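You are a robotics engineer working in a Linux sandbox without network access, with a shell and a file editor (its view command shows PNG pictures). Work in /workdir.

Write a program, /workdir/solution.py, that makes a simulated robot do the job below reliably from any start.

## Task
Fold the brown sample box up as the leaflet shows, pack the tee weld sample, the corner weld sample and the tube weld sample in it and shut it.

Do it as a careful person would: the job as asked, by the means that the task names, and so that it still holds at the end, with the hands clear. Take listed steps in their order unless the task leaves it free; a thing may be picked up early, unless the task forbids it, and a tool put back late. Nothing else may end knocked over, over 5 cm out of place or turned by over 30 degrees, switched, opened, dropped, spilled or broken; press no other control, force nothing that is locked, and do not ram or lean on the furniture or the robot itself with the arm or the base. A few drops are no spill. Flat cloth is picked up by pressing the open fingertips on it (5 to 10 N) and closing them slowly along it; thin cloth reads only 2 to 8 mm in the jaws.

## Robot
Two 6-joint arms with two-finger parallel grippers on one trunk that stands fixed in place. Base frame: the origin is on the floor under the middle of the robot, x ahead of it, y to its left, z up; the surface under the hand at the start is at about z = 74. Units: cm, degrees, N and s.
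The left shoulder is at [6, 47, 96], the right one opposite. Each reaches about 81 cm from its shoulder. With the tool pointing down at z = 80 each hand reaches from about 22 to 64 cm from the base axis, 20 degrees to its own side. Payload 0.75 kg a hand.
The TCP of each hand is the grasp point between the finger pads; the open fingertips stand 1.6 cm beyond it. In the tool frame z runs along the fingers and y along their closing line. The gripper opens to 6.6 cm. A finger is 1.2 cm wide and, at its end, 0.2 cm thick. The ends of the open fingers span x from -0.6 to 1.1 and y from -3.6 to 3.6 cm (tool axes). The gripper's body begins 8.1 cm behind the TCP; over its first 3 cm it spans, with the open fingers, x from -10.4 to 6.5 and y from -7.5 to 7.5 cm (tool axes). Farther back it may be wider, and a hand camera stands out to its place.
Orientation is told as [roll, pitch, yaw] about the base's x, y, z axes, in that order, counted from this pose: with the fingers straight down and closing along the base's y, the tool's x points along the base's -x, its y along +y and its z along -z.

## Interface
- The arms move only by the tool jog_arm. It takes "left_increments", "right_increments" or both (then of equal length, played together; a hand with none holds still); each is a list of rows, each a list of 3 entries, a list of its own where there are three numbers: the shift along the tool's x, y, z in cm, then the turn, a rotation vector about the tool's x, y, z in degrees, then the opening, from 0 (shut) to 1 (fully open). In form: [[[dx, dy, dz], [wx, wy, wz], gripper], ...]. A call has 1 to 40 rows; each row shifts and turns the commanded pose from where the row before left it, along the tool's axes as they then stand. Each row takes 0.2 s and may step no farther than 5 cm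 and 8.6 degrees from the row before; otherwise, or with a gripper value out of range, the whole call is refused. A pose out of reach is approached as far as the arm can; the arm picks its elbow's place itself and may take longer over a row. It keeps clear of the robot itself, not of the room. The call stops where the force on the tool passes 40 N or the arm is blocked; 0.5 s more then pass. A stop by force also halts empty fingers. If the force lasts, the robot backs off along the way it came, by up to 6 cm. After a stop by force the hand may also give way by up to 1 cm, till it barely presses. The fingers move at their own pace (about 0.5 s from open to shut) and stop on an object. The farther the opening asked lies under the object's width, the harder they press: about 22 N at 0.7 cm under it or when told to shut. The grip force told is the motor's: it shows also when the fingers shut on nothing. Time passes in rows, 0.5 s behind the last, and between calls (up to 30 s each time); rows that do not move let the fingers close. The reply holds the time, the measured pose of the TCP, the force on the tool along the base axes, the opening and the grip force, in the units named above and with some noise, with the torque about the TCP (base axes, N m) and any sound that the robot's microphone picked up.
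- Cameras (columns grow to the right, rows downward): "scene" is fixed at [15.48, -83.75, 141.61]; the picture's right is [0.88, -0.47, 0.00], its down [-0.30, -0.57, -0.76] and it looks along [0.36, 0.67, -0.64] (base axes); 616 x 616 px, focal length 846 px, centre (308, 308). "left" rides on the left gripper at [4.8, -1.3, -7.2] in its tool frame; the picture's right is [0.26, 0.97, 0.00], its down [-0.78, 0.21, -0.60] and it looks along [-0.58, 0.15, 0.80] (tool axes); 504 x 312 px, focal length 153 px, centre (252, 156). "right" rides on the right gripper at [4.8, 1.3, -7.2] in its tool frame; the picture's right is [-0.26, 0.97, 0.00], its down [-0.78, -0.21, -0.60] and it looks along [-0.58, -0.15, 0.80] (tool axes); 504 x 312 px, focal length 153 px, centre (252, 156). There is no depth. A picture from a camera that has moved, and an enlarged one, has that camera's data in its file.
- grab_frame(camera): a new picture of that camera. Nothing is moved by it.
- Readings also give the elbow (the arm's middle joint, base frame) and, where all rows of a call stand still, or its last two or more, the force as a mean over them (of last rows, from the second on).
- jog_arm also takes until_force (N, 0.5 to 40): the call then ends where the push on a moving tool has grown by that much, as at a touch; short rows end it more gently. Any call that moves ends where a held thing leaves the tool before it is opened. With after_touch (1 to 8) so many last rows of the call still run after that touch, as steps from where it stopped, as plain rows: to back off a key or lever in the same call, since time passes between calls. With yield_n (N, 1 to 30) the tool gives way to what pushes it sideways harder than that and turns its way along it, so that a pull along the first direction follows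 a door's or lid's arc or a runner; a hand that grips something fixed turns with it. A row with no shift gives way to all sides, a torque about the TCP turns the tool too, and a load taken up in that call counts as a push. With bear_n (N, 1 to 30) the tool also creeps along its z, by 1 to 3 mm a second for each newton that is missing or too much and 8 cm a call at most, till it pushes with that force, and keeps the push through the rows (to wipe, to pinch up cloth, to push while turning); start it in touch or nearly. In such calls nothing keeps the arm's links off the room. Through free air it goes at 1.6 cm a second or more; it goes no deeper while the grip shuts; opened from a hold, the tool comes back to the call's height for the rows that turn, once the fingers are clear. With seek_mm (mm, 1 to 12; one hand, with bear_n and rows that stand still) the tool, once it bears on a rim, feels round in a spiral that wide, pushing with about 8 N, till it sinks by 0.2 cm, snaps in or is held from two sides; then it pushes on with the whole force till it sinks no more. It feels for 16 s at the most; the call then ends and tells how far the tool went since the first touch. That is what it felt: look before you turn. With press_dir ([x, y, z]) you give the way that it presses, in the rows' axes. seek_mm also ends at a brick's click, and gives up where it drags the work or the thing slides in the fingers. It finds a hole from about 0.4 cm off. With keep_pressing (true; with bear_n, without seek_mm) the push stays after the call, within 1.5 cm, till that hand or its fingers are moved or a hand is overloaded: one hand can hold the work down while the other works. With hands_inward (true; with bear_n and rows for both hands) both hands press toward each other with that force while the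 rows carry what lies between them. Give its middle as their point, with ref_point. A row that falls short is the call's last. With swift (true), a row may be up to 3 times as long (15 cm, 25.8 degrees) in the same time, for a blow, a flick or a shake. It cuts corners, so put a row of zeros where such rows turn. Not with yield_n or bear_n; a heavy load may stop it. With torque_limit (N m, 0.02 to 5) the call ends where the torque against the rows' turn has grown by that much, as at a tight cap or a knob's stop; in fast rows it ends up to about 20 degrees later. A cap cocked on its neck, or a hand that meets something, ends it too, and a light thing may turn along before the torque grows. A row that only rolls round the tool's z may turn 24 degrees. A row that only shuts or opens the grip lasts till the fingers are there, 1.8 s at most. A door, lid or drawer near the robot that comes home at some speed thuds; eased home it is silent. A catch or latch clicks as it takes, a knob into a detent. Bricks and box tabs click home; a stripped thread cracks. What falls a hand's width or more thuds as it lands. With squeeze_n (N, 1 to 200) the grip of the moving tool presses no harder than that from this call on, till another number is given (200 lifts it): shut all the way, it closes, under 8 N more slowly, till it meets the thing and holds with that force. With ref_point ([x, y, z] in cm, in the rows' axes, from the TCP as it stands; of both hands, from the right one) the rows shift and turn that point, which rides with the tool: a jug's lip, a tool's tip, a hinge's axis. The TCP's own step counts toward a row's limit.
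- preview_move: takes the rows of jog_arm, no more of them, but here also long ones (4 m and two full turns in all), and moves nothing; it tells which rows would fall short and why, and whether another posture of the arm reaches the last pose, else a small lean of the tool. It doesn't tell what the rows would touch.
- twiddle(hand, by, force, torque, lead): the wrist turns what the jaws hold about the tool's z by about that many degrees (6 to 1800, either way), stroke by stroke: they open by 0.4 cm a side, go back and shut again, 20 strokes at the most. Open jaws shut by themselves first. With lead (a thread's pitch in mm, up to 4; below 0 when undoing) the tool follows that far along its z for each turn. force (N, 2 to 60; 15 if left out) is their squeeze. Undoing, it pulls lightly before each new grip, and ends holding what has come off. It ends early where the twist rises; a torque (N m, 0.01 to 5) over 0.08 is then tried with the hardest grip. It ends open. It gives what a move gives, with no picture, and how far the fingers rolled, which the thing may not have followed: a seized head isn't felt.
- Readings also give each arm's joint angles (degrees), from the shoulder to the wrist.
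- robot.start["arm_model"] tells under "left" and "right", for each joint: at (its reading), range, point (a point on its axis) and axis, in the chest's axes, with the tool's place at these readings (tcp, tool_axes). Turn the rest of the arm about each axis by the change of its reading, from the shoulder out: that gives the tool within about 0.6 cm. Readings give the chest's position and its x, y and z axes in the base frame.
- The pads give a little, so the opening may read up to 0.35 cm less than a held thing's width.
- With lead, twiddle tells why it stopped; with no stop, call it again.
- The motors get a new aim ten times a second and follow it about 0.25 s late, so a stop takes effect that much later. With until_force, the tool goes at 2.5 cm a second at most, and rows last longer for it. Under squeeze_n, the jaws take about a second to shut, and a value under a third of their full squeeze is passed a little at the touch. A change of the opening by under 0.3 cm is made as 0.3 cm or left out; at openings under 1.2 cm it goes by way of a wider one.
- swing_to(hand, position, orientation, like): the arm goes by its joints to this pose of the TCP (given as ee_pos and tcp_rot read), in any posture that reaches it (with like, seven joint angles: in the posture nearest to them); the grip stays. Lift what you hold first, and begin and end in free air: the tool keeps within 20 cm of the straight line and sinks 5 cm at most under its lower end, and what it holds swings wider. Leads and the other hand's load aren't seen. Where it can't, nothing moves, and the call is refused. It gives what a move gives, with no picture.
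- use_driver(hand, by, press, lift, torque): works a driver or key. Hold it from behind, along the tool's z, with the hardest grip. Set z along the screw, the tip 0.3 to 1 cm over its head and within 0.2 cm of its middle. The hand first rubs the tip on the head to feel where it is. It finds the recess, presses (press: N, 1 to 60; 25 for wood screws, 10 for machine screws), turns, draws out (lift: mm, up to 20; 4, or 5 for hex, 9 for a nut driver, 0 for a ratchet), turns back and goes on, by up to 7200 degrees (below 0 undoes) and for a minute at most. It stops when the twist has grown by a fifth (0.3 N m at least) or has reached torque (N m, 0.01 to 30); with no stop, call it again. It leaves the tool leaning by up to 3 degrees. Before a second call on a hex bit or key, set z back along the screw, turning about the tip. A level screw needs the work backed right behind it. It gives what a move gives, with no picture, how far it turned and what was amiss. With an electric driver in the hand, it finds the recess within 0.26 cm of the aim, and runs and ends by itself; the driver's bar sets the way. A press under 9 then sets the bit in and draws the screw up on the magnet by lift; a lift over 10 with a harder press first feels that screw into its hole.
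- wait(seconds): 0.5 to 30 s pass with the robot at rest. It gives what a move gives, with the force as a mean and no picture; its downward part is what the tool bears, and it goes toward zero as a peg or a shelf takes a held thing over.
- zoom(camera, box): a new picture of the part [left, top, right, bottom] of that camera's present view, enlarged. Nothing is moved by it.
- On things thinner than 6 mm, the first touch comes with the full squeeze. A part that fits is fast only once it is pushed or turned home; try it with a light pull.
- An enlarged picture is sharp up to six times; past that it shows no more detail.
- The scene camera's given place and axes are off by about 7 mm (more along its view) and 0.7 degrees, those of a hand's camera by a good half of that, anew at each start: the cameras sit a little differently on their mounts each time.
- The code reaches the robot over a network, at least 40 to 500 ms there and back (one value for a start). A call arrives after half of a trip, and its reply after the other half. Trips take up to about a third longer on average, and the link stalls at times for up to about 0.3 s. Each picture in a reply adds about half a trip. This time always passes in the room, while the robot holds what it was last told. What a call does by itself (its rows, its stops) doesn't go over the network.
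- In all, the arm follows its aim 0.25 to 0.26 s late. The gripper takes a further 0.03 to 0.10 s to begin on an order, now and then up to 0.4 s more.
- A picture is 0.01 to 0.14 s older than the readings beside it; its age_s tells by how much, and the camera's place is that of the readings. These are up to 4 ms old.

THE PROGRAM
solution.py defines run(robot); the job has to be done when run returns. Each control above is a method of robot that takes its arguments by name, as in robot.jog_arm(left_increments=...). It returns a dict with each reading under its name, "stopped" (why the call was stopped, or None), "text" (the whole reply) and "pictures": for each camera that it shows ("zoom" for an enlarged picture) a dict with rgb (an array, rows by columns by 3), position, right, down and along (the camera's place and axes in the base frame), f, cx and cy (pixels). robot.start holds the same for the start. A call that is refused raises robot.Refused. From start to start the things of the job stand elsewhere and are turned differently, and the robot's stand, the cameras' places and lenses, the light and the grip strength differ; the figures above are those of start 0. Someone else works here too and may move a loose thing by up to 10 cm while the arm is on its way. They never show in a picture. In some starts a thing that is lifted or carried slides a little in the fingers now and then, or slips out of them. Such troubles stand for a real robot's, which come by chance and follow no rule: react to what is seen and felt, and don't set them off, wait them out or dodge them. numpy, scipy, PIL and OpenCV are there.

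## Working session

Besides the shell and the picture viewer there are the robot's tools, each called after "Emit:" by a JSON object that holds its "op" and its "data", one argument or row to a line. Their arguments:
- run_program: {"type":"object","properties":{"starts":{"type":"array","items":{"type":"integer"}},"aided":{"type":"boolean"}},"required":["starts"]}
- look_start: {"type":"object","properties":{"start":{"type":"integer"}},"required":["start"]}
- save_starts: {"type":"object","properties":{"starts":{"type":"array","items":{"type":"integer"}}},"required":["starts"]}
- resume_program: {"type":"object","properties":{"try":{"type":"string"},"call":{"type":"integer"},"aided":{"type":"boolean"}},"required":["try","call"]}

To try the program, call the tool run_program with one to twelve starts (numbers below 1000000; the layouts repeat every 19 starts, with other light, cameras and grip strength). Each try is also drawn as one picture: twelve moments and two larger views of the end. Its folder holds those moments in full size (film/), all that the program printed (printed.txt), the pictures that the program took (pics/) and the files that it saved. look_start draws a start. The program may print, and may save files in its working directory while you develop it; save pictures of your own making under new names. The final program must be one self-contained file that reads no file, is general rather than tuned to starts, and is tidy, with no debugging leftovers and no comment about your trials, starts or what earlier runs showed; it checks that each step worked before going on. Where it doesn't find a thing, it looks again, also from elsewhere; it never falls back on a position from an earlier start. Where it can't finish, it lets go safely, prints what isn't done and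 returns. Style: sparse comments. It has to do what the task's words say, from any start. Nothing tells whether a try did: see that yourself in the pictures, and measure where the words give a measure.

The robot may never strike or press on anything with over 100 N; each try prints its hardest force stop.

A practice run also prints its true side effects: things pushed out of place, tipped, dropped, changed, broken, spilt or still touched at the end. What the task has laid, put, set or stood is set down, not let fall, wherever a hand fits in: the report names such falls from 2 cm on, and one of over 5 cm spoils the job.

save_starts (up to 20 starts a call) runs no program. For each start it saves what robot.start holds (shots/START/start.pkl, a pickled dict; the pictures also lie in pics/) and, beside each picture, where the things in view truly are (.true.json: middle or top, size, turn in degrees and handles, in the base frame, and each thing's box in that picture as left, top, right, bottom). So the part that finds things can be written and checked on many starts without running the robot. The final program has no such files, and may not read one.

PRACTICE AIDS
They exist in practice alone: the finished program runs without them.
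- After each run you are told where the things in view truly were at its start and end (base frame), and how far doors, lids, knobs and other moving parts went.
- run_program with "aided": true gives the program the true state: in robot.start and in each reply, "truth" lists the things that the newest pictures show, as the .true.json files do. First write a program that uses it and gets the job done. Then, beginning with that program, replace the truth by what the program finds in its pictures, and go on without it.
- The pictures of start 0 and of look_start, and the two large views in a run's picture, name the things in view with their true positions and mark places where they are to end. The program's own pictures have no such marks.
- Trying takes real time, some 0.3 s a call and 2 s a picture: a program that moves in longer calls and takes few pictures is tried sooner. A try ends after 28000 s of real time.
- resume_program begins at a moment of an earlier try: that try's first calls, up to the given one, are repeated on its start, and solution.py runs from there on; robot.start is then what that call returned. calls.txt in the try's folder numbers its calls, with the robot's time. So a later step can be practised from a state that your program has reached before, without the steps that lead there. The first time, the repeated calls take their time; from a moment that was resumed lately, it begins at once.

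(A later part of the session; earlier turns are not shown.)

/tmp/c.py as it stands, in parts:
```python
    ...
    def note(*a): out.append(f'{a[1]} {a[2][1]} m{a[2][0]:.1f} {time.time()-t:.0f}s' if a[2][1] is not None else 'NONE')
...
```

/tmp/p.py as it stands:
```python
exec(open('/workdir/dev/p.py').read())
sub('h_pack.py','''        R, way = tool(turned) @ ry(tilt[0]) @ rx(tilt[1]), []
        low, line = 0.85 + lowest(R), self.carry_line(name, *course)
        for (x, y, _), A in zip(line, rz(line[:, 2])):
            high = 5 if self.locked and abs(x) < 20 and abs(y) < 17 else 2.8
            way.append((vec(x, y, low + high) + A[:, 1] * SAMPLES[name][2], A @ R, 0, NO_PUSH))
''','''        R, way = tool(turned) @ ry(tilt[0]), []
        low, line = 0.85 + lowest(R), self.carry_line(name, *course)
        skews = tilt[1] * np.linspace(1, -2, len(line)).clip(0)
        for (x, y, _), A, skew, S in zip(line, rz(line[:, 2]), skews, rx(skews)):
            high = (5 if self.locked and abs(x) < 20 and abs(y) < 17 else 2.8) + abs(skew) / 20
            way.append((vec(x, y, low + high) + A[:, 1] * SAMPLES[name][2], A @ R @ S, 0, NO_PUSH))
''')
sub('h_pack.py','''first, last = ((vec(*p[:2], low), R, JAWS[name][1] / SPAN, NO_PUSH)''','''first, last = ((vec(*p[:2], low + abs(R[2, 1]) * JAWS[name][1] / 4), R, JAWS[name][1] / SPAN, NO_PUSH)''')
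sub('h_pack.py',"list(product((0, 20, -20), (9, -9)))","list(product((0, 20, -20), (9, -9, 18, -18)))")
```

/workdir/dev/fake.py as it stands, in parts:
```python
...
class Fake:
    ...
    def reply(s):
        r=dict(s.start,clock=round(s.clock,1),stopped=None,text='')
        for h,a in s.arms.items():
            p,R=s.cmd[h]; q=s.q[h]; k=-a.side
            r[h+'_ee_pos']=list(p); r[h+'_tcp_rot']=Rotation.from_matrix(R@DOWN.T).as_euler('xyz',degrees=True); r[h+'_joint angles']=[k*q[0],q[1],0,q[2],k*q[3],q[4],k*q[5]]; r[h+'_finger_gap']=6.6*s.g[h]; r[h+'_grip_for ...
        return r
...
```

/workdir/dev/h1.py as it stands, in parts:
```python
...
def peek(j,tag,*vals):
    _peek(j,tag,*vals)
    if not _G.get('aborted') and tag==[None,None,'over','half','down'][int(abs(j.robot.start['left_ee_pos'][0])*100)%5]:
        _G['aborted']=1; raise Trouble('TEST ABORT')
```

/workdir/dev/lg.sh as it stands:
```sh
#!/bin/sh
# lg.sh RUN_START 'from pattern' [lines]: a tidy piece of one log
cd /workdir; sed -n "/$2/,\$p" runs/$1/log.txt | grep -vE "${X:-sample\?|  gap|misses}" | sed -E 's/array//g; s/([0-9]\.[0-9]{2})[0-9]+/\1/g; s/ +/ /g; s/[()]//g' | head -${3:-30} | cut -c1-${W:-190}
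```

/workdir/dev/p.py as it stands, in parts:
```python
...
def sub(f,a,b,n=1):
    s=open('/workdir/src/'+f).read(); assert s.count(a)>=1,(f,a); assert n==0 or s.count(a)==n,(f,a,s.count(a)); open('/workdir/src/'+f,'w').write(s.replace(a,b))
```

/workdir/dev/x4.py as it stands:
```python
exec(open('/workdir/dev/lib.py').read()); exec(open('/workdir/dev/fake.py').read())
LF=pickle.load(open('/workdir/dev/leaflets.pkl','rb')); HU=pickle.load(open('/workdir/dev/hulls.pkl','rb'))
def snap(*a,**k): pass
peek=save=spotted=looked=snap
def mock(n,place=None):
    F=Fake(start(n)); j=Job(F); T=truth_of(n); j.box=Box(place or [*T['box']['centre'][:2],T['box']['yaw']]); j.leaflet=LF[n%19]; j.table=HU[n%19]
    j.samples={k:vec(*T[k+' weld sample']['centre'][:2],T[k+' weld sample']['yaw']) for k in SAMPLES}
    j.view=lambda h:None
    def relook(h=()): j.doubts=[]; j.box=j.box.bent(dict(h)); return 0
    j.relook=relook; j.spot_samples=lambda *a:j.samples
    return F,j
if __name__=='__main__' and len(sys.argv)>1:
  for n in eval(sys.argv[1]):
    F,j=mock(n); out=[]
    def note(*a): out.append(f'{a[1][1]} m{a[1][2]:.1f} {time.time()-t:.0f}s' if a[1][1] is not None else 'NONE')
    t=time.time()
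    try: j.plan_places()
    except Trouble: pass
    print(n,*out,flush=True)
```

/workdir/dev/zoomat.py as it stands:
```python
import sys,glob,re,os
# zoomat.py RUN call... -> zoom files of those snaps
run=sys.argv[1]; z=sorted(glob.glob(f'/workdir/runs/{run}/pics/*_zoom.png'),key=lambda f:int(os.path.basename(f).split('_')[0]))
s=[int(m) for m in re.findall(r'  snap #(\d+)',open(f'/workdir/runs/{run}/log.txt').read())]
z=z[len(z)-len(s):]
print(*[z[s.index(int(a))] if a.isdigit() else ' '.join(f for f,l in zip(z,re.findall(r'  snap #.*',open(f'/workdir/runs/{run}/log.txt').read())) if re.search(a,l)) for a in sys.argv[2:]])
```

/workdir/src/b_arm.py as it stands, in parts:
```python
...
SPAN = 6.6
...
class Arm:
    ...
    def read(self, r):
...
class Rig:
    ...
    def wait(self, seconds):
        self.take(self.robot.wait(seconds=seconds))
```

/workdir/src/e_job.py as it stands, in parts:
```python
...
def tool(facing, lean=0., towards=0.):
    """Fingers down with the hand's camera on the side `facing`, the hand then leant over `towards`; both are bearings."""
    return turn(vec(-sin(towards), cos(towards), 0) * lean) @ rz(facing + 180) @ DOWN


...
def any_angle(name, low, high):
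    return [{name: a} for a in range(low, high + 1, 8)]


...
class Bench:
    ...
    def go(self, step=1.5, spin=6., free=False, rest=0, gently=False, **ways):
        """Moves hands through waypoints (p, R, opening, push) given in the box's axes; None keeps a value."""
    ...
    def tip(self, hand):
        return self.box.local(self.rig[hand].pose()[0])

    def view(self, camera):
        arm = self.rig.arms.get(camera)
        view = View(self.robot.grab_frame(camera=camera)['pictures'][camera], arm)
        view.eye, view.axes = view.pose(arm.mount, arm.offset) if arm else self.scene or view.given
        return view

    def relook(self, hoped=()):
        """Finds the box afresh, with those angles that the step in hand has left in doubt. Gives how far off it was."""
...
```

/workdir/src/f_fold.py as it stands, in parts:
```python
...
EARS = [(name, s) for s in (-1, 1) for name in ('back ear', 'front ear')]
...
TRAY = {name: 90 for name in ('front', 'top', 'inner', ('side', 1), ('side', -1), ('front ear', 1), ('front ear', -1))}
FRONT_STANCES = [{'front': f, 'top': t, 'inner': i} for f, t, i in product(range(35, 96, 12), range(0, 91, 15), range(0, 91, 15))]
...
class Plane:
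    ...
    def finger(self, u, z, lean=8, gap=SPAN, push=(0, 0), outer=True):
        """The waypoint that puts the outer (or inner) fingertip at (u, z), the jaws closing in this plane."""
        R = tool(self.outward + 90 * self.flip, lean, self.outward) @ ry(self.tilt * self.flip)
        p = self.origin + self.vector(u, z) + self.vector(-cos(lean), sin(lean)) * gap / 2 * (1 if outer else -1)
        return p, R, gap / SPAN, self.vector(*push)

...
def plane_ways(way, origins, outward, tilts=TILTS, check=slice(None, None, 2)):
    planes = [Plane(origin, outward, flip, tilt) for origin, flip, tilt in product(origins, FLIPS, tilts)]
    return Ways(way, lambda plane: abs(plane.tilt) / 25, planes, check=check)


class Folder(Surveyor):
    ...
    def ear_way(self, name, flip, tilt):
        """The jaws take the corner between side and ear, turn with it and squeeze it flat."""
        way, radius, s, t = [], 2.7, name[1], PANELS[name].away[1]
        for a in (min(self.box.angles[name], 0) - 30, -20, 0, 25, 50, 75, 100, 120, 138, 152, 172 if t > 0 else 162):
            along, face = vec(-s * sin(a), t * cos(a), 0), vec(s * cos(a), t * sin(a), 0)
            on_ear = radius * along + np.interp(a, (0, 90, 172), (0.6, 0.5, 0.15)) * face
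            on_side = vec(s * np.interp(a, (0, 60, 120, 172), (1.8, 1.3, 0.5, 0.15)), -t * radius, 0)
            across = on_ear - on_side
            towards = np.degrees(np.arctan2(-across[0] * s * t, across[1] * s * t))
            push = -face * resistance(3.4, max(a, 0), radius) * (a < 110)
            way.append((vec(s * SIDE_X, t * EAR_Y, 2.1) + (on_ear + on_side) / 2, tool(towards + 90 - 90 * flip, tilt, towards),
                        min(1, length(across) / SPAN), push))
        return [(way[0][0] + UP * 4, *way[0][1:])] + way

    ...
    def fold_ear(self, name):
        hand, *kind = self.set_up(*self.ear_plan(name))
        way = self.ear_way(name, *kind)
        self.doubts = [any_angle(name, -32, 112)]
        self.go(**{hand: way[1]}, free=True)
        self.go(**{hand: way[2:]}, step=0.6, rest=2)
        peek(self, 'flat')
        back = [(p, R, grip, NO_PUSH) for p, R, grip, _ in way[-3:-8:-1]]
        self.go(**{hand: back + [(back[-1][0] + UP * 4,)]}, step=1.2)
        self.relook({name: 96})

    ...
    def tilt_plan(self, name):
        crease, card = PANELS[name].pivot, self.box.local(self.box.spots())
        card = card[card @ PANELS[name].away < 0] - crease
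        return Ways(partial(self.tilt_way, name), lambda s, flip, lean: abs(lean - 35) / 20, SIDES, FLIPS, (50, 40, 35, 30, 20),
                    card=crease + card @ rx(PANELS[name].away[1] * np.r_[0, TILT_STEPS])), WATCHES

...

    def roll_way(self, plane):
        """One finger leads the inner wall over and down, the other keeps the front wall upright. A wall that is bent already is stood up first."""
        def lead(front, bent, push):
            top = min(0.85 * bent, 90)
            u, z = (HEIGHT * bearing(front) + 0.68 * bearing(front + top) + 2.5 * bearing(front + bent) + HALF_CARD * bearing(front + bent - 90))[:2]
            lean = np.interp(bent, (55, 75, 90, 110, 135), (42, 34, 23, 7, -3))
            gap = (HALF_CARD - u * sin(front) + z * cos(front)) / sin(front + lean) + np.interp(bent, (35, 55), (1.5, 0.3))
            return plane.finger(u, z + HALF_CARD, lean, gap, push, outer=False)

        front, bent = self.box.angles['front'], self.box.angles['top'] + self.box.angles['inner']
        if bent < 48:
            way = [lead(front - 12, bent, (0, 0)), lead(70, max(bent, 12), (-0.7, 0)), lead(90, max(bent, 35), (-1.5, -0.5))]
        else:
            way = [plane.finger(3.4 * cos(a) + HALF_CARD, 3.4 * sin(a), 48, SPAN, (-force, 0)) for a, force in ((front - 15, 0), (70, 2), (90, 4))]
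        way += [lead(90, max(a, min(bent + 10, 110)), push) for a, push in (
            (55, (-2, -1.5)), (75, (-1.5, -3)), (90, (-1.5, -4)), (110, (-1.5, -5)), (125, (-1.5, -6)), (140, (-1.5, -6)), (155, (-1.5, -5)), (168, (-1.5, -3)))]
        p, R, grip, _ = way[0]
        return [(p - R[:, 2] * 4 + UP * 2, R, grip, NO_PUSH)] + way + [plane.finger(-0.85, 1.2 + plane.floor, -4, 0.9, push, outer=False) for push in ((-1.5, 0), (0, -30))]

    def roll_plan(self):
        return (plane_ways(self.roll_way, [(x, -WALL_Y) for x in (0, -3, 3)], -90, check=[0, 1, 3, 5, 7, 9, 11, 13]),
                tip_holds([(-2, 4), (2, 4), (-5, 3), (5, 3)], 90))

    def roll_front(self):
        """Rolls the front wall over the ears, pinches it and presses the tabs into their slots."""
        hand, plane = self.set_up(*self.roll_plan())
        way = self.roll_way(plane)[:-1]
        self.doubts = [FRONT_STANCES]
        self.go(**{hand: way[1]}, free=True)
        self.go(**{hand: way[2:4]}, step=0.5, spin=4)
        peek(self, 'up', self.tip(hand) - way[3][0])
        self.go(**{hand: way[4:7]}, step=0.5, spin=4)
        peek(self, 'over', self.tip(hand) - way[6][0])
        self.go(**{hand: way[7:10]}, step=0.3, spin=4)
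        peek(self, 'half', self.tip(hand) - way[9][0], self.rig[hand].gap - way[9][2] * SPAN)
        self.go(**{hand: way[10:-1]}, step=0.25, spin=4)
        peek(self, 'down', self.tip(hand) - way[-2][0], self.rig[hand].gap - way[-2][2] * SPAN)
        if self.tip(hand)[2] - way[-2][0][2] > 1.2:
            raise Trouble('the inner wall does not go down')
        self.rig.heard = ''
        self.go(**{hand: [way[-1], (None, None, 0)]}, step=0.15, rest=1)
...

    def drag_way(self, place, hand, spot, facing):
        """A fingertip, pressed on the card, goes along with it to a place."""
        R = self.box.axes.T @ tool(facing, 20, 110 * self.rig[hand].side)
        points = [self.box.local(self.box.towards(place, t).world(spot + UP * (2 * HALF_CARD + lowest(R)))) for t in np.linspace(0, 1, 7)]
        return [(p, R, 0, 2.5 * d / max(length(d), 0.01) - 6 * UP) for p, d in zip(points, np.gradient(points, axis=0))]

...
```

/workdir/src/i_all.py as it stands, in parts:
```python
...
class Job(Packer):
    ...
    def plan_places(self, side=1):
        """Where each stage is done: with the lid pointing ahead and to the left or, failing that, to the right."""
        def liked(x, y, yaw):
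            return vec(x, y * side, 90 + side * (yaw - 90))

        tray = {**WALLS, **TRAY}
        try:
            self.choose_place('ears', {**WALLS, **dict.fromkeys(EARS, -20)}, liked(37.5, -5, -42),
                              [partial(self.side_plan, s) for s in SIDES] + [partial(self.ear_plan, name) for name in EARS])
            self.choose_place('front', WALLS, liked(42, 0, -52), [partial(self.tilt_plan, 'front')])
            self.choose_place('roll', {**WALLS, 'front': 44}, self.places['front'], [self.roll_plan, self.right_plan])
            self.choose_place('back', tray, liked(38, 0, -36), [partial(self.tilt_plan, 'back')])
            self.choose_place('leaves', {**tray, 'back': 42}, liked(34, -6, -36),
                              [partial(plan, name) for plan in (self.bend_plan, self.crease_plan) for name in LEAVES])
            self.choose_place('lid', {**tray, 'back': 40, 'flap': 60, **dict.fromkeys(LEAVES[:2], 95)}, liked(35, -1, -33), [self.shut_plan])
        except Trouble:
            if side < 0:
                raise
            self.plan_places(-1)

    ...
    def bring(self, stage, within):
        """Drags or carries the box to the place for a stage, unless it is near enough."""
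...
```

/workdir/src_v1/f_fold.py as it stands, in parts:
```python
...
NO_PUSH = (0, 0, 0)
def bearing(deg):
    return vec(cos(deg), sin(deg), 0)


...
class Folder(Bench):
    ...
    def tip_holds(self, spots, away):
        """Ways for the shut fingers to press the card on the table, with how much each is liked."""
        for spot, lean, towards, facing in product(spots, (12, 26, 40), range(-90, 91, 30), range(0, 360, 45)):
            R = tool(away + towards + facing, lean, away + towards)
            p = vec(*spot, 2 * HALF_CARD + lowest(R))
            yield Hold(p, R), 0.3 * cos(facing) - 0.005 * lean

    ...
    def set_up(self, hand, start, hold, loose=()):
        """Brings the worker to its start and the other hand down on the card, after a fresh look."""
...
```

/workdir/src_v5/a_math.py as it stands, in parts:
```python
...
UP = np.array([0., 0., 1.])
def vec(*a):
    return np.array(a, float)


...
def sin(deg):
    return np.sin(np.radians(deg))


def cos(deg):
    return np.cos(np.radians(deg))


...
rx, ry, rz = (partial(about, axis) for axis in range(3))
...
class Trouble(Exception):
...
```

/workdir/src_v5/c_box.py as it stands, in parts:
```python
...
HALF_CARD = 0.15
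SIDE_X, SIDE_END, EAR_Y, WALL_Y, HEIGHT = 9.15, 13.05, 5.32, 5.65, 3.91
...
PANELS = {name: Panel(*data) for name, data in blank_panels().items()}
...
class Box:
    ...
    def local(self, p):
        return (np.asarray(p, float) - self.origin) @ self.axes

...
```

```bash
cd /workdir; X='sample|  gap|misses' W=250 dev/lg.sh 095_start48 'CHECKPOINT sides' 26 | cut -c1-170; cat src/d_sight.py | sed -n 1,215p
```

```text
CHECKPOINT sides #167 t=253 real 297
STEP fold an ear in 0
share 2.23, 'left', 1, 15, 6, 0, 26, -90, 0
 look #172 t=258 389/22 ls=94/93 rs=83/79 lfe=-5/-38 rfe=-28/-27 lbe=-38/-38 rbe=-28/-27 [ 44.2 -4.3 -65.2] err[0.4 0.4 0.8]
 STOP 176 stopped in row 24 left hand: the held thing left the tool; the commanded pose is now the measured one
 snap #178 t=270 flat ls=94/91 rs=83/79 lfe=-5/-38 rfe=-28/-27 lbe=-38/172 rbe=-28/-27 [ 44.1 -4.5 -65.2] err[0.3 0.4 1.8]
 look #182 t=274 361/28 ls=93/91 rs=83/79 lfe=-5/-38 rfe=-28/-27 lbe=96/96 rbe=-28/-27 [ 44.2 -4.5 -65.9] err[0.4 0.4 1.1]
STEP fold an ear in 0
share 2.55, 'left', 1, 15, 6, 12, 40, -90, 0
 look #187 t=279 366/20 ls=93/91 rs=83/79 lfe=-5/-38 rfe=-28 lbe=96/96 rbe=-26/-27 [ 44.2 -4.6 -65.6] err[0.4 0.3 0.4]
 snap #192 t=289 flat ls=93/93 rs=83 lfe=-5/68 rfe=-28 lbe=96/96 rbe=-26/-27 [ 44.4 -5. -65.6] err[ 0.5 1. -2.6]
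 look #196 t=292 318/10 ls=94/88 rs=81/79 lfe=96/31 rfe=-27 lbe=96/96 rbe=-29/-27 [ 44.6 -6.4 -60.1] err[0.4 0.4 0.9]
drag {'left': [-6., 12.], 'right': [-0., -3.]} [ 43.5 -3.5 -66. ]
 look #201 t=299 237/3 ls=96/88 rs=80/79 lfe=96/31 rfe=-27/-27 lbe=98/96 rbe=-27/-27 [ 44.6 -6.3 -60.1] err[0.5 0.5 0.9]
 look #211 t=310 310/3 ls=95/88 rs=80/79 lfe=96/31 rfe=-27/-27 lbe=97/96 rbe=-27 [ 44.3 -3.6 -63.6] err[0.5 0.6 0.4]
STEP fold an ear in 0
TROUBLE fold an ear in the hands cannot get at the box
 snap #212 t=310 ls=95/88 rs=80/79 lfe=96/31 rfe=-27/-27 lbe=97/96 rbe=-27 [ 44.3 -3.6 -63.6] err[0.5 0.6 0.4]
 look #218 t=318 484/15 ls=92/88 rs=80/79 lfe=96/31 rfe=-28/-27 lbe=96/96 rbe=-28/-27 [ 44.2 -3.7 -63.8] err[0.4 0.5 0.2]
place ears 1.01, [ 42.69, -2.21, -69.82]
drag {'left': [-6., 17.], 'right': [-6. , -7.6]} [ 42.69 -2.21 -69.82]
 look #222 t=323 348/21 ls=95/88 rs=80 lfe=96/31 rfe=-28/-27 lbe=96/96 rbe=-30 [ 44.3 -3.6 -63.7] err[0.5 0.6 0.3]
 look #230 t=332 375/25 ls=94/88 rs=78 lfe=96/26 rfe=-28/-27 lbe=96/96 rbe=-29 [ 42.9 -2.4 -69.2] err[0.5 0.5 0.8]
STEP fold an ear in 1
share 1.32, 'right', 1, 0, -6, -9, 12, -30, 0
 look #234 t=335 464/3 ls=94/88 rs=79/79 lfe=96/26 rfe=-27/-27 lbe=97/96 rbe=-29/-27 [ 42.7 -2.5 -69.3] err[0.3 0.4 0.7]
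# ---------------------------------------------------------------- pictures

FINGER_EDGES = [[(0.96, 3.27, 1.61), (1.52, 4.31, -1.)], [(0.96, 3.27, 1.61), (-0.06, 3.27, 1.61)],
                [(-0.06, 3.27, 1.61), (-0.96, 3.51, -1.)]]
TEAL = vec(-0.42, 0, 0.03)


def balanced(rgb):
    """A picture without its colour cast, which the table top gives away."""
    some = rgb[::3, ::3].reshape(-1, 3)
    some = some[some.sum(1) > 150] + 1.
    tints, usual = np.log(some / some[:, 1:2]), TEAL
    for spread in (0.2, 0.12):
        usual = np.median(np.r_[tints[length(tints - usual) < spread], [usual] * 100], 0)
    return (rgb * np.exp(TEAL - usual)).astype(np.float32)


def sample(image, uv, order=1):
    return map_coordinates(image, [uv[..., 1] - 0.5, uv[..., 0] - 0.5], order=order)


class View:
    """A picture, sorted into card and table, with the pose that its camera is believed to have."""

    def __init__(self, picture, arm=None):
        self.f, self.centre, self.arm = picture['f'], vec(picture['cx'], picture['cy']), arm
        self.eye = vec(*picture['position'])
        self.axes = np.stack([picture['right'], picture['down'], picture['along']], 1)
        self.given = (self.eye, self.axes)
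        if arm:
            p, R = arm.told
            self.q, self.gap = arm.q, arm.gap
            self.given = ((self.eye - p) @ R - TIP, R.T @ self.axes)
        self.rgb = balanced(picture['rgb'])
        r, g, b = cv2.split(cv2.GaussianBlur(self.rgb, (0, 0), 0.7))
        total = r + g + b + 1
        self.card = (r - b > 0.1 * total) & (r > g) & (g > b) & (r > 45)
        self.table = (g - r > 0.06 * total) & (b - r > 0.05 * total) & (total > 90)
        self.brown = self.card & (r - b > 0.15 * total)
        self.paper = (r >= b - 0.02 * total) & (r - b < 0.12 * total) & (total > 270)
        tints = (((g + b) / 2 - r) / total, self.table), ((r - b) / total, self.card)
        self.ground = np.max([tint / np.median(np.r_[tint[mask], [0.2] * 200]) * 2.5 - 0.9 for tint, mask in tints], 0).clip(0, 1).astype(np.float32)
        self.kind = self.card.astype(np.float32) - self.table
        self.tone = self.rgb[..., 0] - 0.3 * self.rgb[..., 2]

    def pose(self, mount, offset=None):
        eye, axes_ = self.given[0] + mount[:3], turn(mount[3:]) @ self.given[1]
        if self.arm:
            p, R = self.arm.fk(self.q + offset)
            eye, axes_ = p + R @ eye, R @ axes_
        return eye, axes_

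    def project(self, points, pose=None):
        eye, axes_ = pose or (self.eye, self.axes)
        d = (points - eye) @ axes_
        return self.centre + self.f * d[..., :2] / np.maximum(d[..., 2:], 0.01)

    def rays(self, uv):
        return np.c_[(uv - self.centre) / self.f, np.ones(len(uv))] @ self.axes.T

    def shows(self, uv, margin=0):
        return ((uv > margin) & (uv < vec(*self.card.shape[::-1]) - margin)).all(-1)

    def agreement(self, frames):
        """How many more pixels show card than table where the panels would be."""
        mask = np.zeros(self.kind.shape, np.uint8)
        for name, (R, t) in frames.items():
            corners = PANELS[name].corners @ R.T + t
            if ((corners - self.eye) @ self.axes[:, 2]).min() > 1:
                cv2.fillConvexPoly(mask, self.project(corners).astype(np.int32), 1)
        return self.kind[mask > 0].sum()

    def outline(self, frames):
        """Rim points that should stand out against the table: panel index, flat point, pixel, outward normal and pixels per cm."""
        index, flat, here, beside, out, seen = [], [], [], [], [], []
        for i, (name, (R, t)) in enumerate(frames.items()):
            rim, normals = PANELS[name].rim, PANELS[name].rim_normals
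            along = np.cross(UP, normals)
            away = np.cross(along, rim - (self.eye - t) @ R)
            away *= np.sign((away * normals).sum(1))[:, None]
            points = rim + np.outer(np.sign(away[:, 2]), UP * HALF_CARD)
            index += [i] * len(rim)
            flat.append(points)
            seen.append(points @ R.T + t - self.eye)
            for store, p in ((here, points), (beside, points + 0.01 * along), (out, points + 1e-3 * away)):
                store.append(self.project(p @ R.T + t))
        index, flat, uv = np.array(index), np.concatenate(flat), np.concatenate(here)
        n = (np.concatenate(beside) - uv)[:, ::-1] * [1, -1]
        n *= (np.sign((n * (np.concatenate(out) - uv)).sum(1)) / (np.linalg.norm(n, axis=1) + 1e-9))[:, None]
        seen = np.concatenate(seen)
        keep = self.shows(uv, 4) & (seen[:, 2] < -0.15 * length(seen))
        for step in (0.5, 3.5):
            keep[keep] = np.isinf(card_depth(frames, self.eye, self.rays(uv[keep] + step * n[keep])))
        return index[keep], flat[keep], uv[keep], n[keep], self.f / (seen[keep] @ self.axes[:, 2])

    def edges(self, uv, n, reach):
        """The nearest step from card to table along each normal: how far off, and whether there is one."""
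        s = np.arange(-reach - 3, reach + 3.1, 0.5)
        line = uv[:, None] + n[:, None] * s[:, None]
        kind, tone = sample(self.kind, line, 0), sample(self.tone, line)
        drop = np.maximum(tone[:, 5:-7] - tone[:, 7:-5], 0) * (kind[:, 1:-11] > 0) * (kind[:, 11:-1] < 0)
        s = s[6:-6]
        nearest = s[np.where(drop > 4, np.abs(s), np.inf).argmin(1)]
        drop = drop * (np.abs(s - nearest[:, None]) < 3.1)
        weight = np.maximum(drop - 0.6 * drop.max(1, initial=0)[:, None], 0)
        return weight @ s / (weight.sum(1) + 1e-9), drop.max(1, initial=0) > 4


def align(views, model, spread, reaches):
    """Fits model(x) -> (box, camera poses) to the outlines. Gives x, its covariance, and outline points matched and missed."""
    x, spread = np.zeros(len(spread)), np.array(spread, float)
    for reach in reaches:
        box, poses = model(x)
        frames, pairs = box.frames(), []
        for view, pose in zip(views, poses):
            view.eye, view.axes = pose
            index, flat, uv, n, _ = view.outline(frames)
            off, found = view.edges(uv, n, reach)
            pairs.append((index[found], flat[found], (uv + n * off[:, None])[found], n[found]))
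        scale = max(0.5, reach / 5)

        def misses(x):
            box, poses = model(x)
            R, t = map(np.array, zip(*box.frames().values()))
            return np.concatenate([((view.project(np.einsum('nij,nj->ni', R[index], flat) + t[index], pose) - uv) * n).sum(1)
                                   for view, pose, (index, flat, uv, n) in zip(views, poses, pairs)])

        for _ in range(3):
            miss = misses(x)
            weight = 1 / (scale**2 + miss**2) / 4
            J = np.array([misses(x + 1e-3 * e) - miss for e in np.eye(len(x))]).T * 1e3
            cover = np.linalg.inv(J.T * weight @ J + np.diag(spread**-2))
            x = x - cover @ (J.T * weight @ miss + x / spread**2)
    box, poses = model(x)
    frames, matched, missed = box.frames(), 0, 0
    for view, pose in zip(views, poses):
        view.eye, view.axes = pose
        _, _, uv, n, scale = view.outline(frames)
        off, found = view.edges(uv, n, 2)
        step = n * np.maximum(3, 0.35 * scale)[:, None]
        matched += (found & (np.abs(off) < 1.2)).sum()
        missed += ((sample(view.kind, uv - step, 0) < 0) | (sample(view.kind, uv + step, 0) > 0)).sum()
    return x, cover, matched, missed


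def place_camera(view, box, shift=2., twist=4., reaches=(40, 25, 15, 8, 4, 2, 2)):
    eye, axes_ = view.eye, view.axes
    return align([view], lambda x: (box, [(eye + x[:3], turn(x[3:]) @ axes_)]), [shift] * 3 + [twist] * 3, reaches)


def place_box(views, box, loose=(), shift=1., reaches=(16, 8, 4, 2, 2)):
    """The box as the views show it; loose tells how many degrees each uncertain crease may be off."""
    loose, poses = dict(loose), [(view.eye, view.axes) for view in views]

    def model(x):
        return Box(box.place + x[:3], {**box.angles, **{k: box.angles[k] + d for k, d in zip(loose, x[3:])}}), poses

    x, cover, matched, missed = align(views, model, [shift, shift, 4 * shift, *loose.values()], reaches)
    return model(x)[0], matched, missed


def likeliest(views, boxes):
    """The box that covers the card best; the first one unless another is clearly better."""
    scores = np.array([sum(view.agreement(frames) for view in views) for frames in map(Box.frames, boxes)])
    changes = [sum(abs(a - boxes[0].angles[k]) for k, a in box.angles.items()) for box in boxes]
    return boxes[np.argmax(scores - 2 * np.array(changes))]


def search_box(views, box):
    for step, count, twist in ((3, 4, 15), (1, 2, 5)):
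        shifts = step * np.arange(-count, count + 1)
        box = likeliest(views, [Box(box.place + d, box.angles) for d in product(shifts, shifts, twist * np.arange(-2, 3))])
    return box


GRID = np.stack(np.meshgrid(np.arange(0, 110, 0.5), np.arange(-75, 75, 0.5), [TABLE], indexing='ij'), -1)[:, :, 0]


def from_above(view, image, height=0.):
    return sample(image.astype(np.float32), view.project(GRID + UP * height))


def table_sides(views):
    """Unit normals and distances of the lines that bound the table, as far as it has been seen."""
    votes = []
    for view in views:
        tints = view.rgb / (view.rgb.sum(-1, keepdims=True) + 1)
        usual = np.median(np.r_[tints[view.table], [[0.2, 0.4, 0.4]]], 0)
        alike = view.table & (length(tints - usual) < 0.45 * length(usual - 1 / 3))
        unlike = ~view.table & ~view.card & (view.rgb.sum(-1) > 200)
        near = length(GRID - view.eye) < 3.5 * (view.eye[2] - TABLE)
        votes.append([from_above(view, kind) * near for kind in (alike, unlike)])
    alike, unlike = np.sum(votes, 0)
    seen = cv2.morphologyEx(((alike > 1.5) & (alike > unlike)).astype(np.uint8), cv2.MORPH_OPEN, np.ones((5, 5)))
    _, labels, stats, _ = cv2.connectedComponentsWithStats(seen)
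    return ConvexHull(GRID[(seen > 0) & (stats[labels, cv2.CC_STAT_AREA] > 400)][:, :2]).equations


def blank_guesses(views):
    """The likeliest place of the flat blank, and the likeliest with the lid the other way."""
    seen = sum(from_above(view, view.kind) for view in views)
    seen = np.pad(np.clip(seen, -1, 1), 54)
    cells = np.stack(np.meshgrid(*[np.arange(-54, 55) / 2] * 2, [0.], indexing='ij'), -1)[:, :, 0]
    guesses = []
    for yaw in range(0, 360, 4):
        shape = sum(panel.holds(cells @ rz(yaw)) for panel in PANELS.values()).clip(0, 1).astype(np.float32)
        score = cv2.matchTemplate(seen, 2 * shape - cv2.dilate(shape, np.ones((11, 11))), cv2.TM_CCORR)
        guesses.append((score.max(), *GRID[np.unravel_index(score.argmax(), score.shape)][:2], wrap(yaw)))
    best = max(guesses)
    return [Box(g[1:]) for g in (best, max(g for g in guesses if abs(wrap(g[3] - best[3])) > 120))]


def find_leaflet(views):
    """Balls that cover the leaflet's board, known by its two large drawings and its foot on the table."""
    across = np.arange(-20.5, 21, 0.5)
```

```bash
cd /workdir; cat > /tmp/pa.py <<'EOF'
exec(open('/workdir/dev/p.py').read())
s=open('/workdir/src/f_fold.py').read()
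a=s.index('    def roll_way'); b=s.index('    def drag_way')
new='''    def roll_way(self, plane):
        """One finger leads the inner wall over and slips off its edge; the other keeps the front wall just short of upright."""
        def lead(front, bent, at, lean, slack, push):
            top, slope = min(0.85 * bent, 90), front + bent
            u, z = (HEIGHT * bearing(front) + 0.68 * bearing(front + top) + at * bearing(slope) + HALF_CARD * bearing(slope - 90))[:2]
            gap = (HALF_CARD - u * sin(front) + z * cos(front)) / sin(front + lean) + slack + (4.2 - z) * max(cos(front + lean), 0)
            return plane.finger(u, z + HALF_CARD, lean, np.clip(gap, 0, SPAN), push, outer=False)

        front, bent = self.box.angles['front'], self.box.angles['top'] + self.box.angles['inner']
        if bent < 62:
            way = [lead(f, max(bent, b), 2.7, 32, 1.5, push) for f, b, push in ((front - 10, 0, (0, 0)), (70, 12, (-0.7, 0)), (90, 35, (-1.5, -0.5)))]
            way.append(lead(91, max(bent, 55), 2.9, 30, 1.2, (-1.2, -1)))
        else:
            way = [plane.finger(2.8 * cos(a) + HALF_CARD, 2.8 * sin(a), 44, gap, (-force, 0))
                   for a, gap, force in ((front - 15, SPAN, 0), (70, SPAN, 2), (88, SPAN, 4), (88, 5.4, 4))]
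        way += [lead(f, max(b, min(bent, 102)), *rest) for f, b, *rest in (
            (89, 70, 2.6, 28, 1.3, (-0.5, -2.5)), (85, 84, 2.5, 25, 1.1, (0.5, -3.5)), (85, 102, 2.3, 18, 0.9, (0.5, -4.5)),
            (86, 120, 2.5, 10, 0.6, (0.5, -5)), (88, 138, 2.8, 2, 0.3, (0.5, -5)), (89, 145, 3.3, -4, 0.2, (0.5, -4)))]
        p, R, grip, _ = way[0]
        return [(p - R[:, 2] * 3 + UP * 2.5, R, grip, NO_PUSH)] + way + [plane.finger(u, z + plane.floor, -4, gap, push, outer=False) for u, z, gap, push in (
            (-2.85, 0.5, 3.2, (0, -3)), (-0.85, 0.7, 0.9, (-1.5, 0)), (-0.85, 0.7, 0.9, (0, -30)))]

    def roll_plan(self):
        return (plane_ways(self.roll_way, [(x, -WALL_Y) for x in (0, -3, 3)], -90, check=[0, 1, 3, 5, 7, 9, 11, 13]),
                tip_holds([(-2, 4), (2, 4), (-5, 3), (5, 3)], 90))

    def roll_front(self):
        """Rolls the front wall over the ears, pinches it and presses the tabs into their slots."""
        hand, plane = self.set_up(*self.roll_plan())
        way, arm = self.roll_way(plane)[:-1], self.rig[hand]
        self.doubts = [FRONT_STANCES]
        self.go(**{hand: way[1]}, free=True)
        self.go(**{hand: way[2:4]}, step=0.5, spin=4)  # debug
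        peek(self, 'up', self.tip(hand) - way[3][0])
        self.go(**{hand: way[4:7]}, step=0.5, spin=4)
        peek(self, 'over', self.tip(hand) - way[6][0], arm.gap - way[6][2] * SPAN)
        self.go(**{hand: way[7:-3]}, step=0.4, spin=4)  # debug
        peek(self, 'half', self.tip(hand) - way[-4][0], arm.gap - way[-4][2] * SPAN)
        self.go(**{hand: way[-3:-1]}, step=0.4, spin=4)
        for _ in range(3):
            high = self.tip(hand)[2] - way[-2][0][2]
            peek(self, 'down', self.tip(hand) - way[-2][0], arm.gap - way[-2][2] * SPAN)
            if high < 0.25:
                break
            if high > 2:
                raise Trouble('the inner wall does not go down')
            self.go(**{hand: (self.box.local(arm.goal[0]) - UP * min(high, 0.6),)}, step=0.3)
        self.rig.heard = ''
        self.go(**{hand: [way[-1], (None, None, 0)]}, step=0.15, rest=1)
        peek(self, 'closed', arm.gap, self.tip(hand) - way[-1][0])
        for force in (20, 28, 30, 30):
            if self.rig.heard.count('click') < 2 and arm.gap < 2.2:
                self.go(**{hand: (None, None, None, (0, 0, -force))}, rest=5)
        p = self.tip(hand)
        self.go(**{hand: [(p, None, None, NO_PUSH), (None, None, 0.6), (p + UP * 7,)]})
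        if 'click' in self.rig.heard:
            self.box, self.locked, self.doubts = self.box.bent(TRAY), list(TRAY), []
        else:
            self.rig.wait(8)
        self.relook()

'''
open('/workdir/src/f_fold.py','w').write(s[:a]+new+s[b:])
sub('f_fold.py',"(min(self.box.angles[name], 0) - 30, -20,","(min(self.box.angles[name], -32) - 30, -25,")
sub('f_fold.py',"        peek(self, 'flat')\n        back = [","        peek(self, 'flat', self.rig[hand].gap, self.tip(hand) - way[-1][0])\n        back = [")
sub('i_all.py',"dict.fromkeys(EARS, -20)","dict.fromkeys(EARS, -30)")
EOF
python3 /tmp/pa.py; cat dev/p.py; cat dev/mk.sh
cat > dev/e70.py <<'EOF'

def experiment(j):
    j.bring('front',3)
    for z,lift,lean in ((1.6,0.1,40),(1.6,0.8,40),(0.9,0.8,40)):
        name='front'
        hand,s,flip,_=j.set_up(*j.tilt_plan(name))
        t, crease = PANELS[name].away[1], PANELS[name].pivot
        p, R = vec(s * SIDE_X, 3 * t, z), tool(90 * flip, lean, -90 * t)
        A=[0,12,24,36,48,60,72,84,94]
        way=[(crease + rx(-t*a) @ (p - crease) + UP * np.interp(a,(0,12,60,84),(0.1,lift,lift,0.1)), rx(-t*a) @ R, 0, NO_PUSH) for a in A]
        j.doubts=[any_angle(name,0,72)]
        j.go(**{hand: (*way[0][:2], 0.45)}, free=True)
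        j.go(**{hand: way[0]}, rest=4)
        note('VARIANT',z,lift,lean,'gap',j.rig[hand].gap,'grip',j.rig.reply[hand+'_grip_force'],j.tip(hand)-way[0][0])
        peek(j,'grip'); j.view(hand)
        for i in (1,2,3,5,8):
            j.go(**{hand:way[i]},spin=4) if i<4 else j.go(**{hand:way[i-(1 if i==5 else 2):i+1]},spin=4)
            peek(j,'at',A[i],j.rig[hand].gap,j.tip(hand)-way[i][0])
        j.go(**{hand: way[-2::-1]}, step=1.2, spin=6, rest=2)
        j.go(**{hand: [(None, None, 0.45), (), (), (), (way[0][0] + UP * 8,)]})
        j.relook()
        if j.box.angles['front']>28: break
EOF
dev/mk.sh "" runs/095_start38/ck_fold_sides.pkl dev/e70.py
```

```text
import re
def sub(f,a,b,n=1):
    s=open('/workdir/src/'+f).read(); assert s.count(a)>=1,(f,a); assert n==0 or s.count(a)==n,(f,a,s.count(a)); open('/workdir/src/'+f,'w').write(s.replace(a,b))
#!/bin/sh
# mk.sh [UNTIL] ["checkpoint.pkl ..."] [extra.py]
cd /workdir; cat src/*.py dev/dbg.py $3 > solution.py
python3 - "$1" $2 >> solution.py <<'EOP'
import sys,base64,zlib,pickle
print('UNTIL=%r'%sys.argv[1])
B=[open(f,'rb').read() for f in sys.argv[2:]]
print('STATE=%r'%([base64.b64encode(zlib.compress(b)).decode() for b in B] or None))
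for f,b in zip(sys.argv[2:],B): print(f,'resume at call',pickle.loads(b)['n'],file=sys.stderr)
EOP
python3 -m py_compile solution.pyruns/095_start38/ck_fold_sides.pkl resume at call 317
```

Emit:
{"op": "resume_program", "data": {
  "try": "095_start38",
  "call": 317,
  "aided": true
}}

```text
start 38: the program ran to its end; ended at 575 s after 98 calls; force stops 0; side effects: none; picture: runs/096_start38/film.png
truly, at the start (base frame, cm): brown sample box middle [51.7, -21.9, 74.1], turned 146.0 degrees; tee weld sample middle [28.5, -13.5, 75.0], turned 110.0 degrees; corner weld sample middle [38.0, 8.0, 75.0], turned 0.0 degrees; tube weld sample middle [26.1, -36.3, 75.0], turned -33.0 degrees; brown sample box right side middle [42.5, -15.7, 74.1], turned to 0.0 degrees (shut 90.0, open 0.0); brown sample box right front ear middle [46.8, -9.3, 74.1], turned to -0.0 degrees (shut 90.0, open 0.0); brown sample box right back ear middle [38.3, -22.0, 74.1], turned to 0.0 degrees (shut 90.0, open 0.0); brown sample box right lid wing middle [35.0, -28.7, 74.1], turned to 0.0 degrees (shut 90.0, open 0.0); brown sample box lid flap middle [39.8, -39.7, 74.1], turned to 0.0 degrees (shut 90.0, open 0.0); brown sample box lid middle [43.5, -34.1, 74.1], turned to -0.0 degrees (shut 90.0, open 0.0); brown sample box back wall middle [47.4, -28.2, 74.1], turned to -0.0 degrees (shut 90.0, open 0.0); brown sample box front wall middle [56.0, -15.6, 74.1], turned to -0.0 degrees (shut 90.0, open 0.0); brown sample box wall top middle [57.2, -13.7, 74.1], turned to -0.0 degrees (shut 90.0, open 0.0); brown sample box inner wall middle [58.5, -11.8, 74.1], turned to 0.0 degrees (shut 90.0, open 0.0); brown sample box left lid wing middle [51.7,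 -40.0, 74.1], turned to 0.0 degrees (shut 90.0, open 0.0); brown sample box left back ear middle [56.7, -34.4, 74.1], turned to 0.0 degrees (shut 90.0, open 0.0)
truly, at the end (base frame, cm): brown sample box middle [42.6, 0.6, 74.1], turned -52.0 degrees; tee weld sample middle [37.0, -48.9, 75.0], turned 110.0 degrees; brown sample box inside top [42.8, 0.7, 74.3], turned -52.0 degrees; tube weld sample middle [26.1, -36.3, 75.0], turned -33.0 degrees; brown sample box left side middle [37.1, 7.8, 76.1], turned to 89.6 degrees (shut 90.0, open 0.0); brown sample box left front ear middle [34.0, 2.4, 76.1], turned to 81.0 degrees (shut 90.0, open 0.0); brown sample box left back ear middle [42.4, 9.1, 76.1], turned to 97.9 degrees (shut 90.0, open 0.0); brown sample box front wall middle [36.6, -4.1, 74.2], turned to 0.8 degrees (shut 90.0, open 0.0); brown sample box wall top middle [34.8, -5.5, 74.2], turned to 1.3 degrees (shut 90.0, open 0.0); brown sample box back wall middle [48.7, 5.2, 74.2], turned to 0.0 degrees (shut 90.0, open 0.0); brown sample box inner wall middle [33.0, -6.9, 74.3], turned to 1.3 degrees (shut 90.0, open 0.0); brown sample box right front ear middle [42.5, -8.2, 76.2], turned to 86.1 degrees (shut 90.0, open 0.0); brown sample box left lid wing middle [48.3, 17.7, 74.2], turned to 0.4 degrees (shut 90.0, open 0.0); brown sample box right back ear middle [51.0, -2.0, 76.2], turned to 96.9 degrees (shut 90.0, open 0.0); brown sample box right side middle [48.3, -6.8, 76.1], turned to 86.2 degrees (shut 90.0, open 0.0); brown sample box lid middle [54.3, 9.5, 74.2], turned to 0.3 degrees (shut 90.0, open 0.0)
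truly, parts that move: brown sample box right side turns from 90 (shut) to 0 (open) degrees: 0 at the start, -0.1 to 158.2 on the way, 86.2 at the end; brown sample box right front ear turns from 90 (shut) to 0 (open) degrees: -0 at the start, -70.1 to 163.9 on the way, 86.1 at the end; brown sample box right back ear turns from 90 (shut) to 0 (open) degrees: 0 at the start, -70 to 172 on the way, 96.9 at the end; brown sample box right lid wing turns from 90 (shut) to 0 (open) degrees: 0 at the start, 0 to 0.4 on the way, 0.3 at the end; brown sample box lid flap turns from 90 (shut) to 0 (open) degrees: 0 at the start, 0 to 0.3 on the way, 0.3 at the end; brown sample box lid turns from 90 (shut) to 0 (open) degrees: -0 at the start, -0.1 to 0.6 on the way, 0.3 at the end; brown sample box back wall turns from 90 (shut) to 0 (open) degrees: -0 at the start, -0.6 to 2.9 on the way, 0 at the end; brown sample box front wall turns from 90 (shut) to 0 (open) degrees: -0 at the start, -0.2 to 13.7 on the way, 0.8 at the end
```

```bash
cd /workdir; grep -E 'VARIANT|snap|STOP' runs/096_start38/log.txt | sed -E 's/(lbe|rbe|rfe|rs|wt|iw)=[0-9/-]+ //g' | cut -c1-170; python3 dev/zoomat.py 096_start38 'grip'; ls runs/096_start38/pics | sed -n 1,200p | tr '\n' ' ' | cut -c1-1500
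```

```text
VARIANT 1.6 0.1 40 gap 0.19 grip 20.9 [ 0.17 -0.13  0.06]
  snap #353 t=508 grip ls=94/90 lfe=96/86 [ 43.4   1.5 308.4] err[ 0.4 -0.3 -0.6]
  snap #356 t=510 at 12 0.19 [ 0.19 -0.15  0.33] ls=94/90 lfe=96/86 fw=0/8 [ 43.4   1.5 308.4] err[ 0.4 -0.4 -0.6] TILT 12
  snap #358 t=512 at 24 0.19 [0.17 0.06 0.3 ] ls=94/89 lfe=96/86 fw=0/11 [ 43.4   1.5 308.4] err[ 0.6 -0.4 -1.6] TILT 18
  snap #360 t=513 at 36 0.19 [0.25 0.23 0.31] ls=94/90 lfe=96/86 fw=0/12 [ 43.4   1.5 308.4] err[ 0.8  0.  -0.6] TILT 22
  snap #362 t=516 at 60 0.22 [0.27 0.47 0.23] ls=94/90 lfe=96/86 fw=0/13 [ 43.4   1.5 308.4] err[ 1.7  0.6 -0.6] TILT 25
  snap #364 t=518 at 94 0.22 [0.52 0.56 0.49] ls=94/89 lfe=96/86 fw=0/13 [ 43.4   1.5 308.4] err[ 2.9  2.  -0.6] TILT 22
VARIANT 1.6 0.8 40 gap 0.19 grip 21.1 [ 0.19 -0.06 -0.02]
  snap #376 t=532 grip ls=96/90 lfe=96/86 fw=2/1 [ 43.4   1.1 308. ] err[ 0.3 -0.3 -1. ]
  snap #379 t=534 at 12 0.19 [ 0.01 -0.14  0.15] ls=96/90 lfe=96/86 fw=2/4 [ 43.4   1.1 308. ] err[ 0.6 -0.4 -1. ] TILT 12
  snap #381 t=536 at 24 0.19 [ 0.06 -0.09  0.26] ls=96/90 lfe=96/86 fw=2/12 [ 43.4   1.1 308. ] err[ 0.8 -0.2 -1. ] TILT 23
  snap #383 t=537 at 36 0.22 [0.08 0.18 0.19] ls=96/90 lfe=96/86 fw=2/13 [ 43.4   1.1 308. ] err[ 1.  -0.1 -1. ] TILT 28
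  snap #385 t=539 at 60 0.22 [0.2  0.43 0.15] ls=96/90 lfe=96/86 fw=2/14 [ 43.4   1.1 308. ] err[ 1.7  0.6 -1. ] TILT 30
  snap #387 t=542 at 94 0.22 [0.52 0.66 0.39] ls=96/89 lfe=96/86 fw=2/13 [ 43.4   1.1 308. ] err[ 2.9  2.  -1. ] TILT 22
VARIANT 0.9 0.8 40 gap 0.19 grip 21.2 [ 0.13 -0.09 -0.09]
  snap #399 t=556 grip ls=96/90 lfe=96/85 fw=2/1 [ 43.5   0.6 307.5] err[ 0.4 -0.3 -0.5]
  snap #402 t=558 at 12 0.19 [-0.02 -0.13  0.07] ls=96/90 lfe=96/85 fw=2/5 [ 43.5   0.6 307.5] err[ 0.6 -0.4 -0.5] TILT 12
  snap #404 t=559 at 24 0.19 [-0.01 -0.13  0.13] ls=96/90 lfe=96/85 fw=2/11 [ 43.5   0.6 307.5] err[ 0.9 -0.2 -0.5] TILT 22
  snap #406 t=561 at 36 0.22 [-0.11  0.12  0.12] ls=96/90 lfe=96/85 fw=2/12 [ 43.5   0.6 307.5] err[ 1.1 -0.3 -1.5] TILT 26
  snap #408 t=563 at 60 0.19 [0.15 0.35 0.14] ls=96/90 lfe=96/85 fw=2/12 [ 43.5   0.6 307.5] err[ 1.7  0.6 -0.5] TILT 30
  snap #410 t=566 at 94 0.19 [0.4  0.65 0.42] ls=96/90 lfe=96/83 fw=2/14 [ 43.5   0.6 307.5] err[ 2.7  1.8 -0.5] TILT 28
/workdir/runs/096_start38/pics/394_zoom.png /workdir/runs/096_start38/pics/417_zoom.png /workdir/runs/096_start38/pics/440_zoom.png
358_scene.json 358_scene.png 361_left.json 361_left.png 362_right.json 362_right.png 363_scene.json 363_scene.png 371_left.json 371_left.png 372_right.json 372_right.png 373_scene.json 373_scene.png 375_left.json 375_left.png 376_right.json 376_right.png 377_scene.json 377_scene.png 385_left.json 385_left.png 386_right.json 386_right.png 387_scene.json 387_scene.png 389_left.json 389_left.png 390_right.json 390_right.png 391_scene.json 391_scene.png 394_zoom.json 394_zoom.png 395_left.json 395_left.png 397_zoom.json 397_zoom.png 399_zoom.json 399_zoom.png 401_zoom.json 401_zoom.png 403_zoom.json 403_zoom.png 405_zoom.json 405_zoom.png 408_left.json 408_left.png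 409_right.json 409_right.png 410_scene.json 410_scene.png 412_left.json 412_left.png 413_right.json 413_right.png 414_scene.json 414_scene.png 417_zoom.json 417_zoom.png 418_left.json 418_left.png 420_zoom.json 420_zoom.png 422_zoom.json 422_zoom.png 424_zoom.json 424_zoom.png 426_zoom.json 426_zoom.png 428_zoom.json 428_zoom.png 431_left.json 431_left.png 432_right.json 432_right.png 433_scene.json 433_scene.png 435_left.json 435_left.png 436_right.json 436_right.png 437_scene.json 437_scene.png 440_zoom.json 440_zoom.png 441_left.json 441_left.png 443_zoom.json 443_zoom.png 445_zoom.json 445_zoom.png 447_zoom.json 447_zoom.png 449_zoom.json 449_zoom.png 451_zoom.json 451_zoom.png 454_left.json 454_left.png 455_right.json 455_right.png 456_scene.json 456_scene.png 
```

```bash
cd /workdir; cat > dev/e70.py <<'EOF'

def experiment(j):
    j.bring('front',3)
    for y,z,lean,press,slide in ((4.2,2.2,35,4,1.5),(4.2,2.2,35,7,2.5),(4.2,1.4,35,5,2.5)):
        name='front'
        hand,s,flip,_=j.set_up(*j.tilt_plan(name))
        t, crease = PANELS[name].away[1], PANELS[name].pivot
        p, R = vec(s * SIDE_X, y * t, z), tool(90 * flip, lean, -90 * t)
        A=[0,8,16,24,36,48,60,72,84,94]
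        way=[(crease + rx(-t*a) @ (p - crease) + vec(0,t*np.interp(a,(0,8,48),(0,0,slide)),0), rx(-t*a) @ R, 0, vec(0,0.5*t*(a<50),-1)*np.interp(a,(0,8,16,60,94),(0,0,press,press,2))) for a in A]
        j.doubts=[any_angle(name,0,72)]
        j.go(**{hand: (*way[0][:2], 0.45)}, free=True)
        j.go(**{hand: way[0]}, rest=4)
        note('VARIANT',y,z,lean,press,slide,'gap',j.rig[hand].gap,'grip',j.rig.reply[hand+'_grip_force'],j.tip(hand)-way[0][0])
        for i in range(1,len(A)):
            j.go(**{hand:way[i]},spin=4)
            if i in (2,3,4,6,9): peek(j,'at',A[i],j.rig[hand].gap,j.tip(hand)-way[i][0])
        j.go(**{hand: [(p,R,0,NO_PUSH) for p,R,*_ in way[-2::-1]]}, step=1.2, spin=6, rest=2)
        j.go(**{hand: [(None, None, 0.45), (), (), (), (way[0][0] + UP * 8,)]})
        j.relook()
        if j.box.angles['front']>28: break
EOF
dev/mk.sh "" runs/095_start38/ck_fold_sides.pkl dev/e70.py; cat dev/ck.py; cat /tmp/c.py
```

```text
import sys
args=sys.argv[1:]; sys.argv=sys.argv[:1]
exec(open('/workdir/dev/x4.py').read())
src=open('/workdir/dev/dbg.py').read(); exec(src[src.index('def _rich'):src.index('class Enough')])
def from_ck(run,name):
    n=int(run.split('start')[1]); d=pickle.load(open(f'/workdir/runs/{run}/ck_{name}.pkl','rb'))
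    F,j=mock(n if n<39 else n%19); j.__dict__.update({k:v for k,v in _rich(d['job']).items()}); return F,j
import sys
args=sys.argv[1:]; sys.argv=sys.argv[:1]
exec(open('/workdir/dev/x4.py').read())
for n in eval(args[0]):
    F,j=mock(n); out=[]
    def note(*a): out.append(f'{a[1]} {a[2][1]} m{a[2][0]:.1f} {time.time()-t:.0f}s' if a[2][1] is not None else 'NONE')
    t=time.time()
    try: j.plan_places()
    except Trouble: pass
    print(n,*out,flush=True)runs/095_start38/ck_fold_sides.pkl resume at call 317
```

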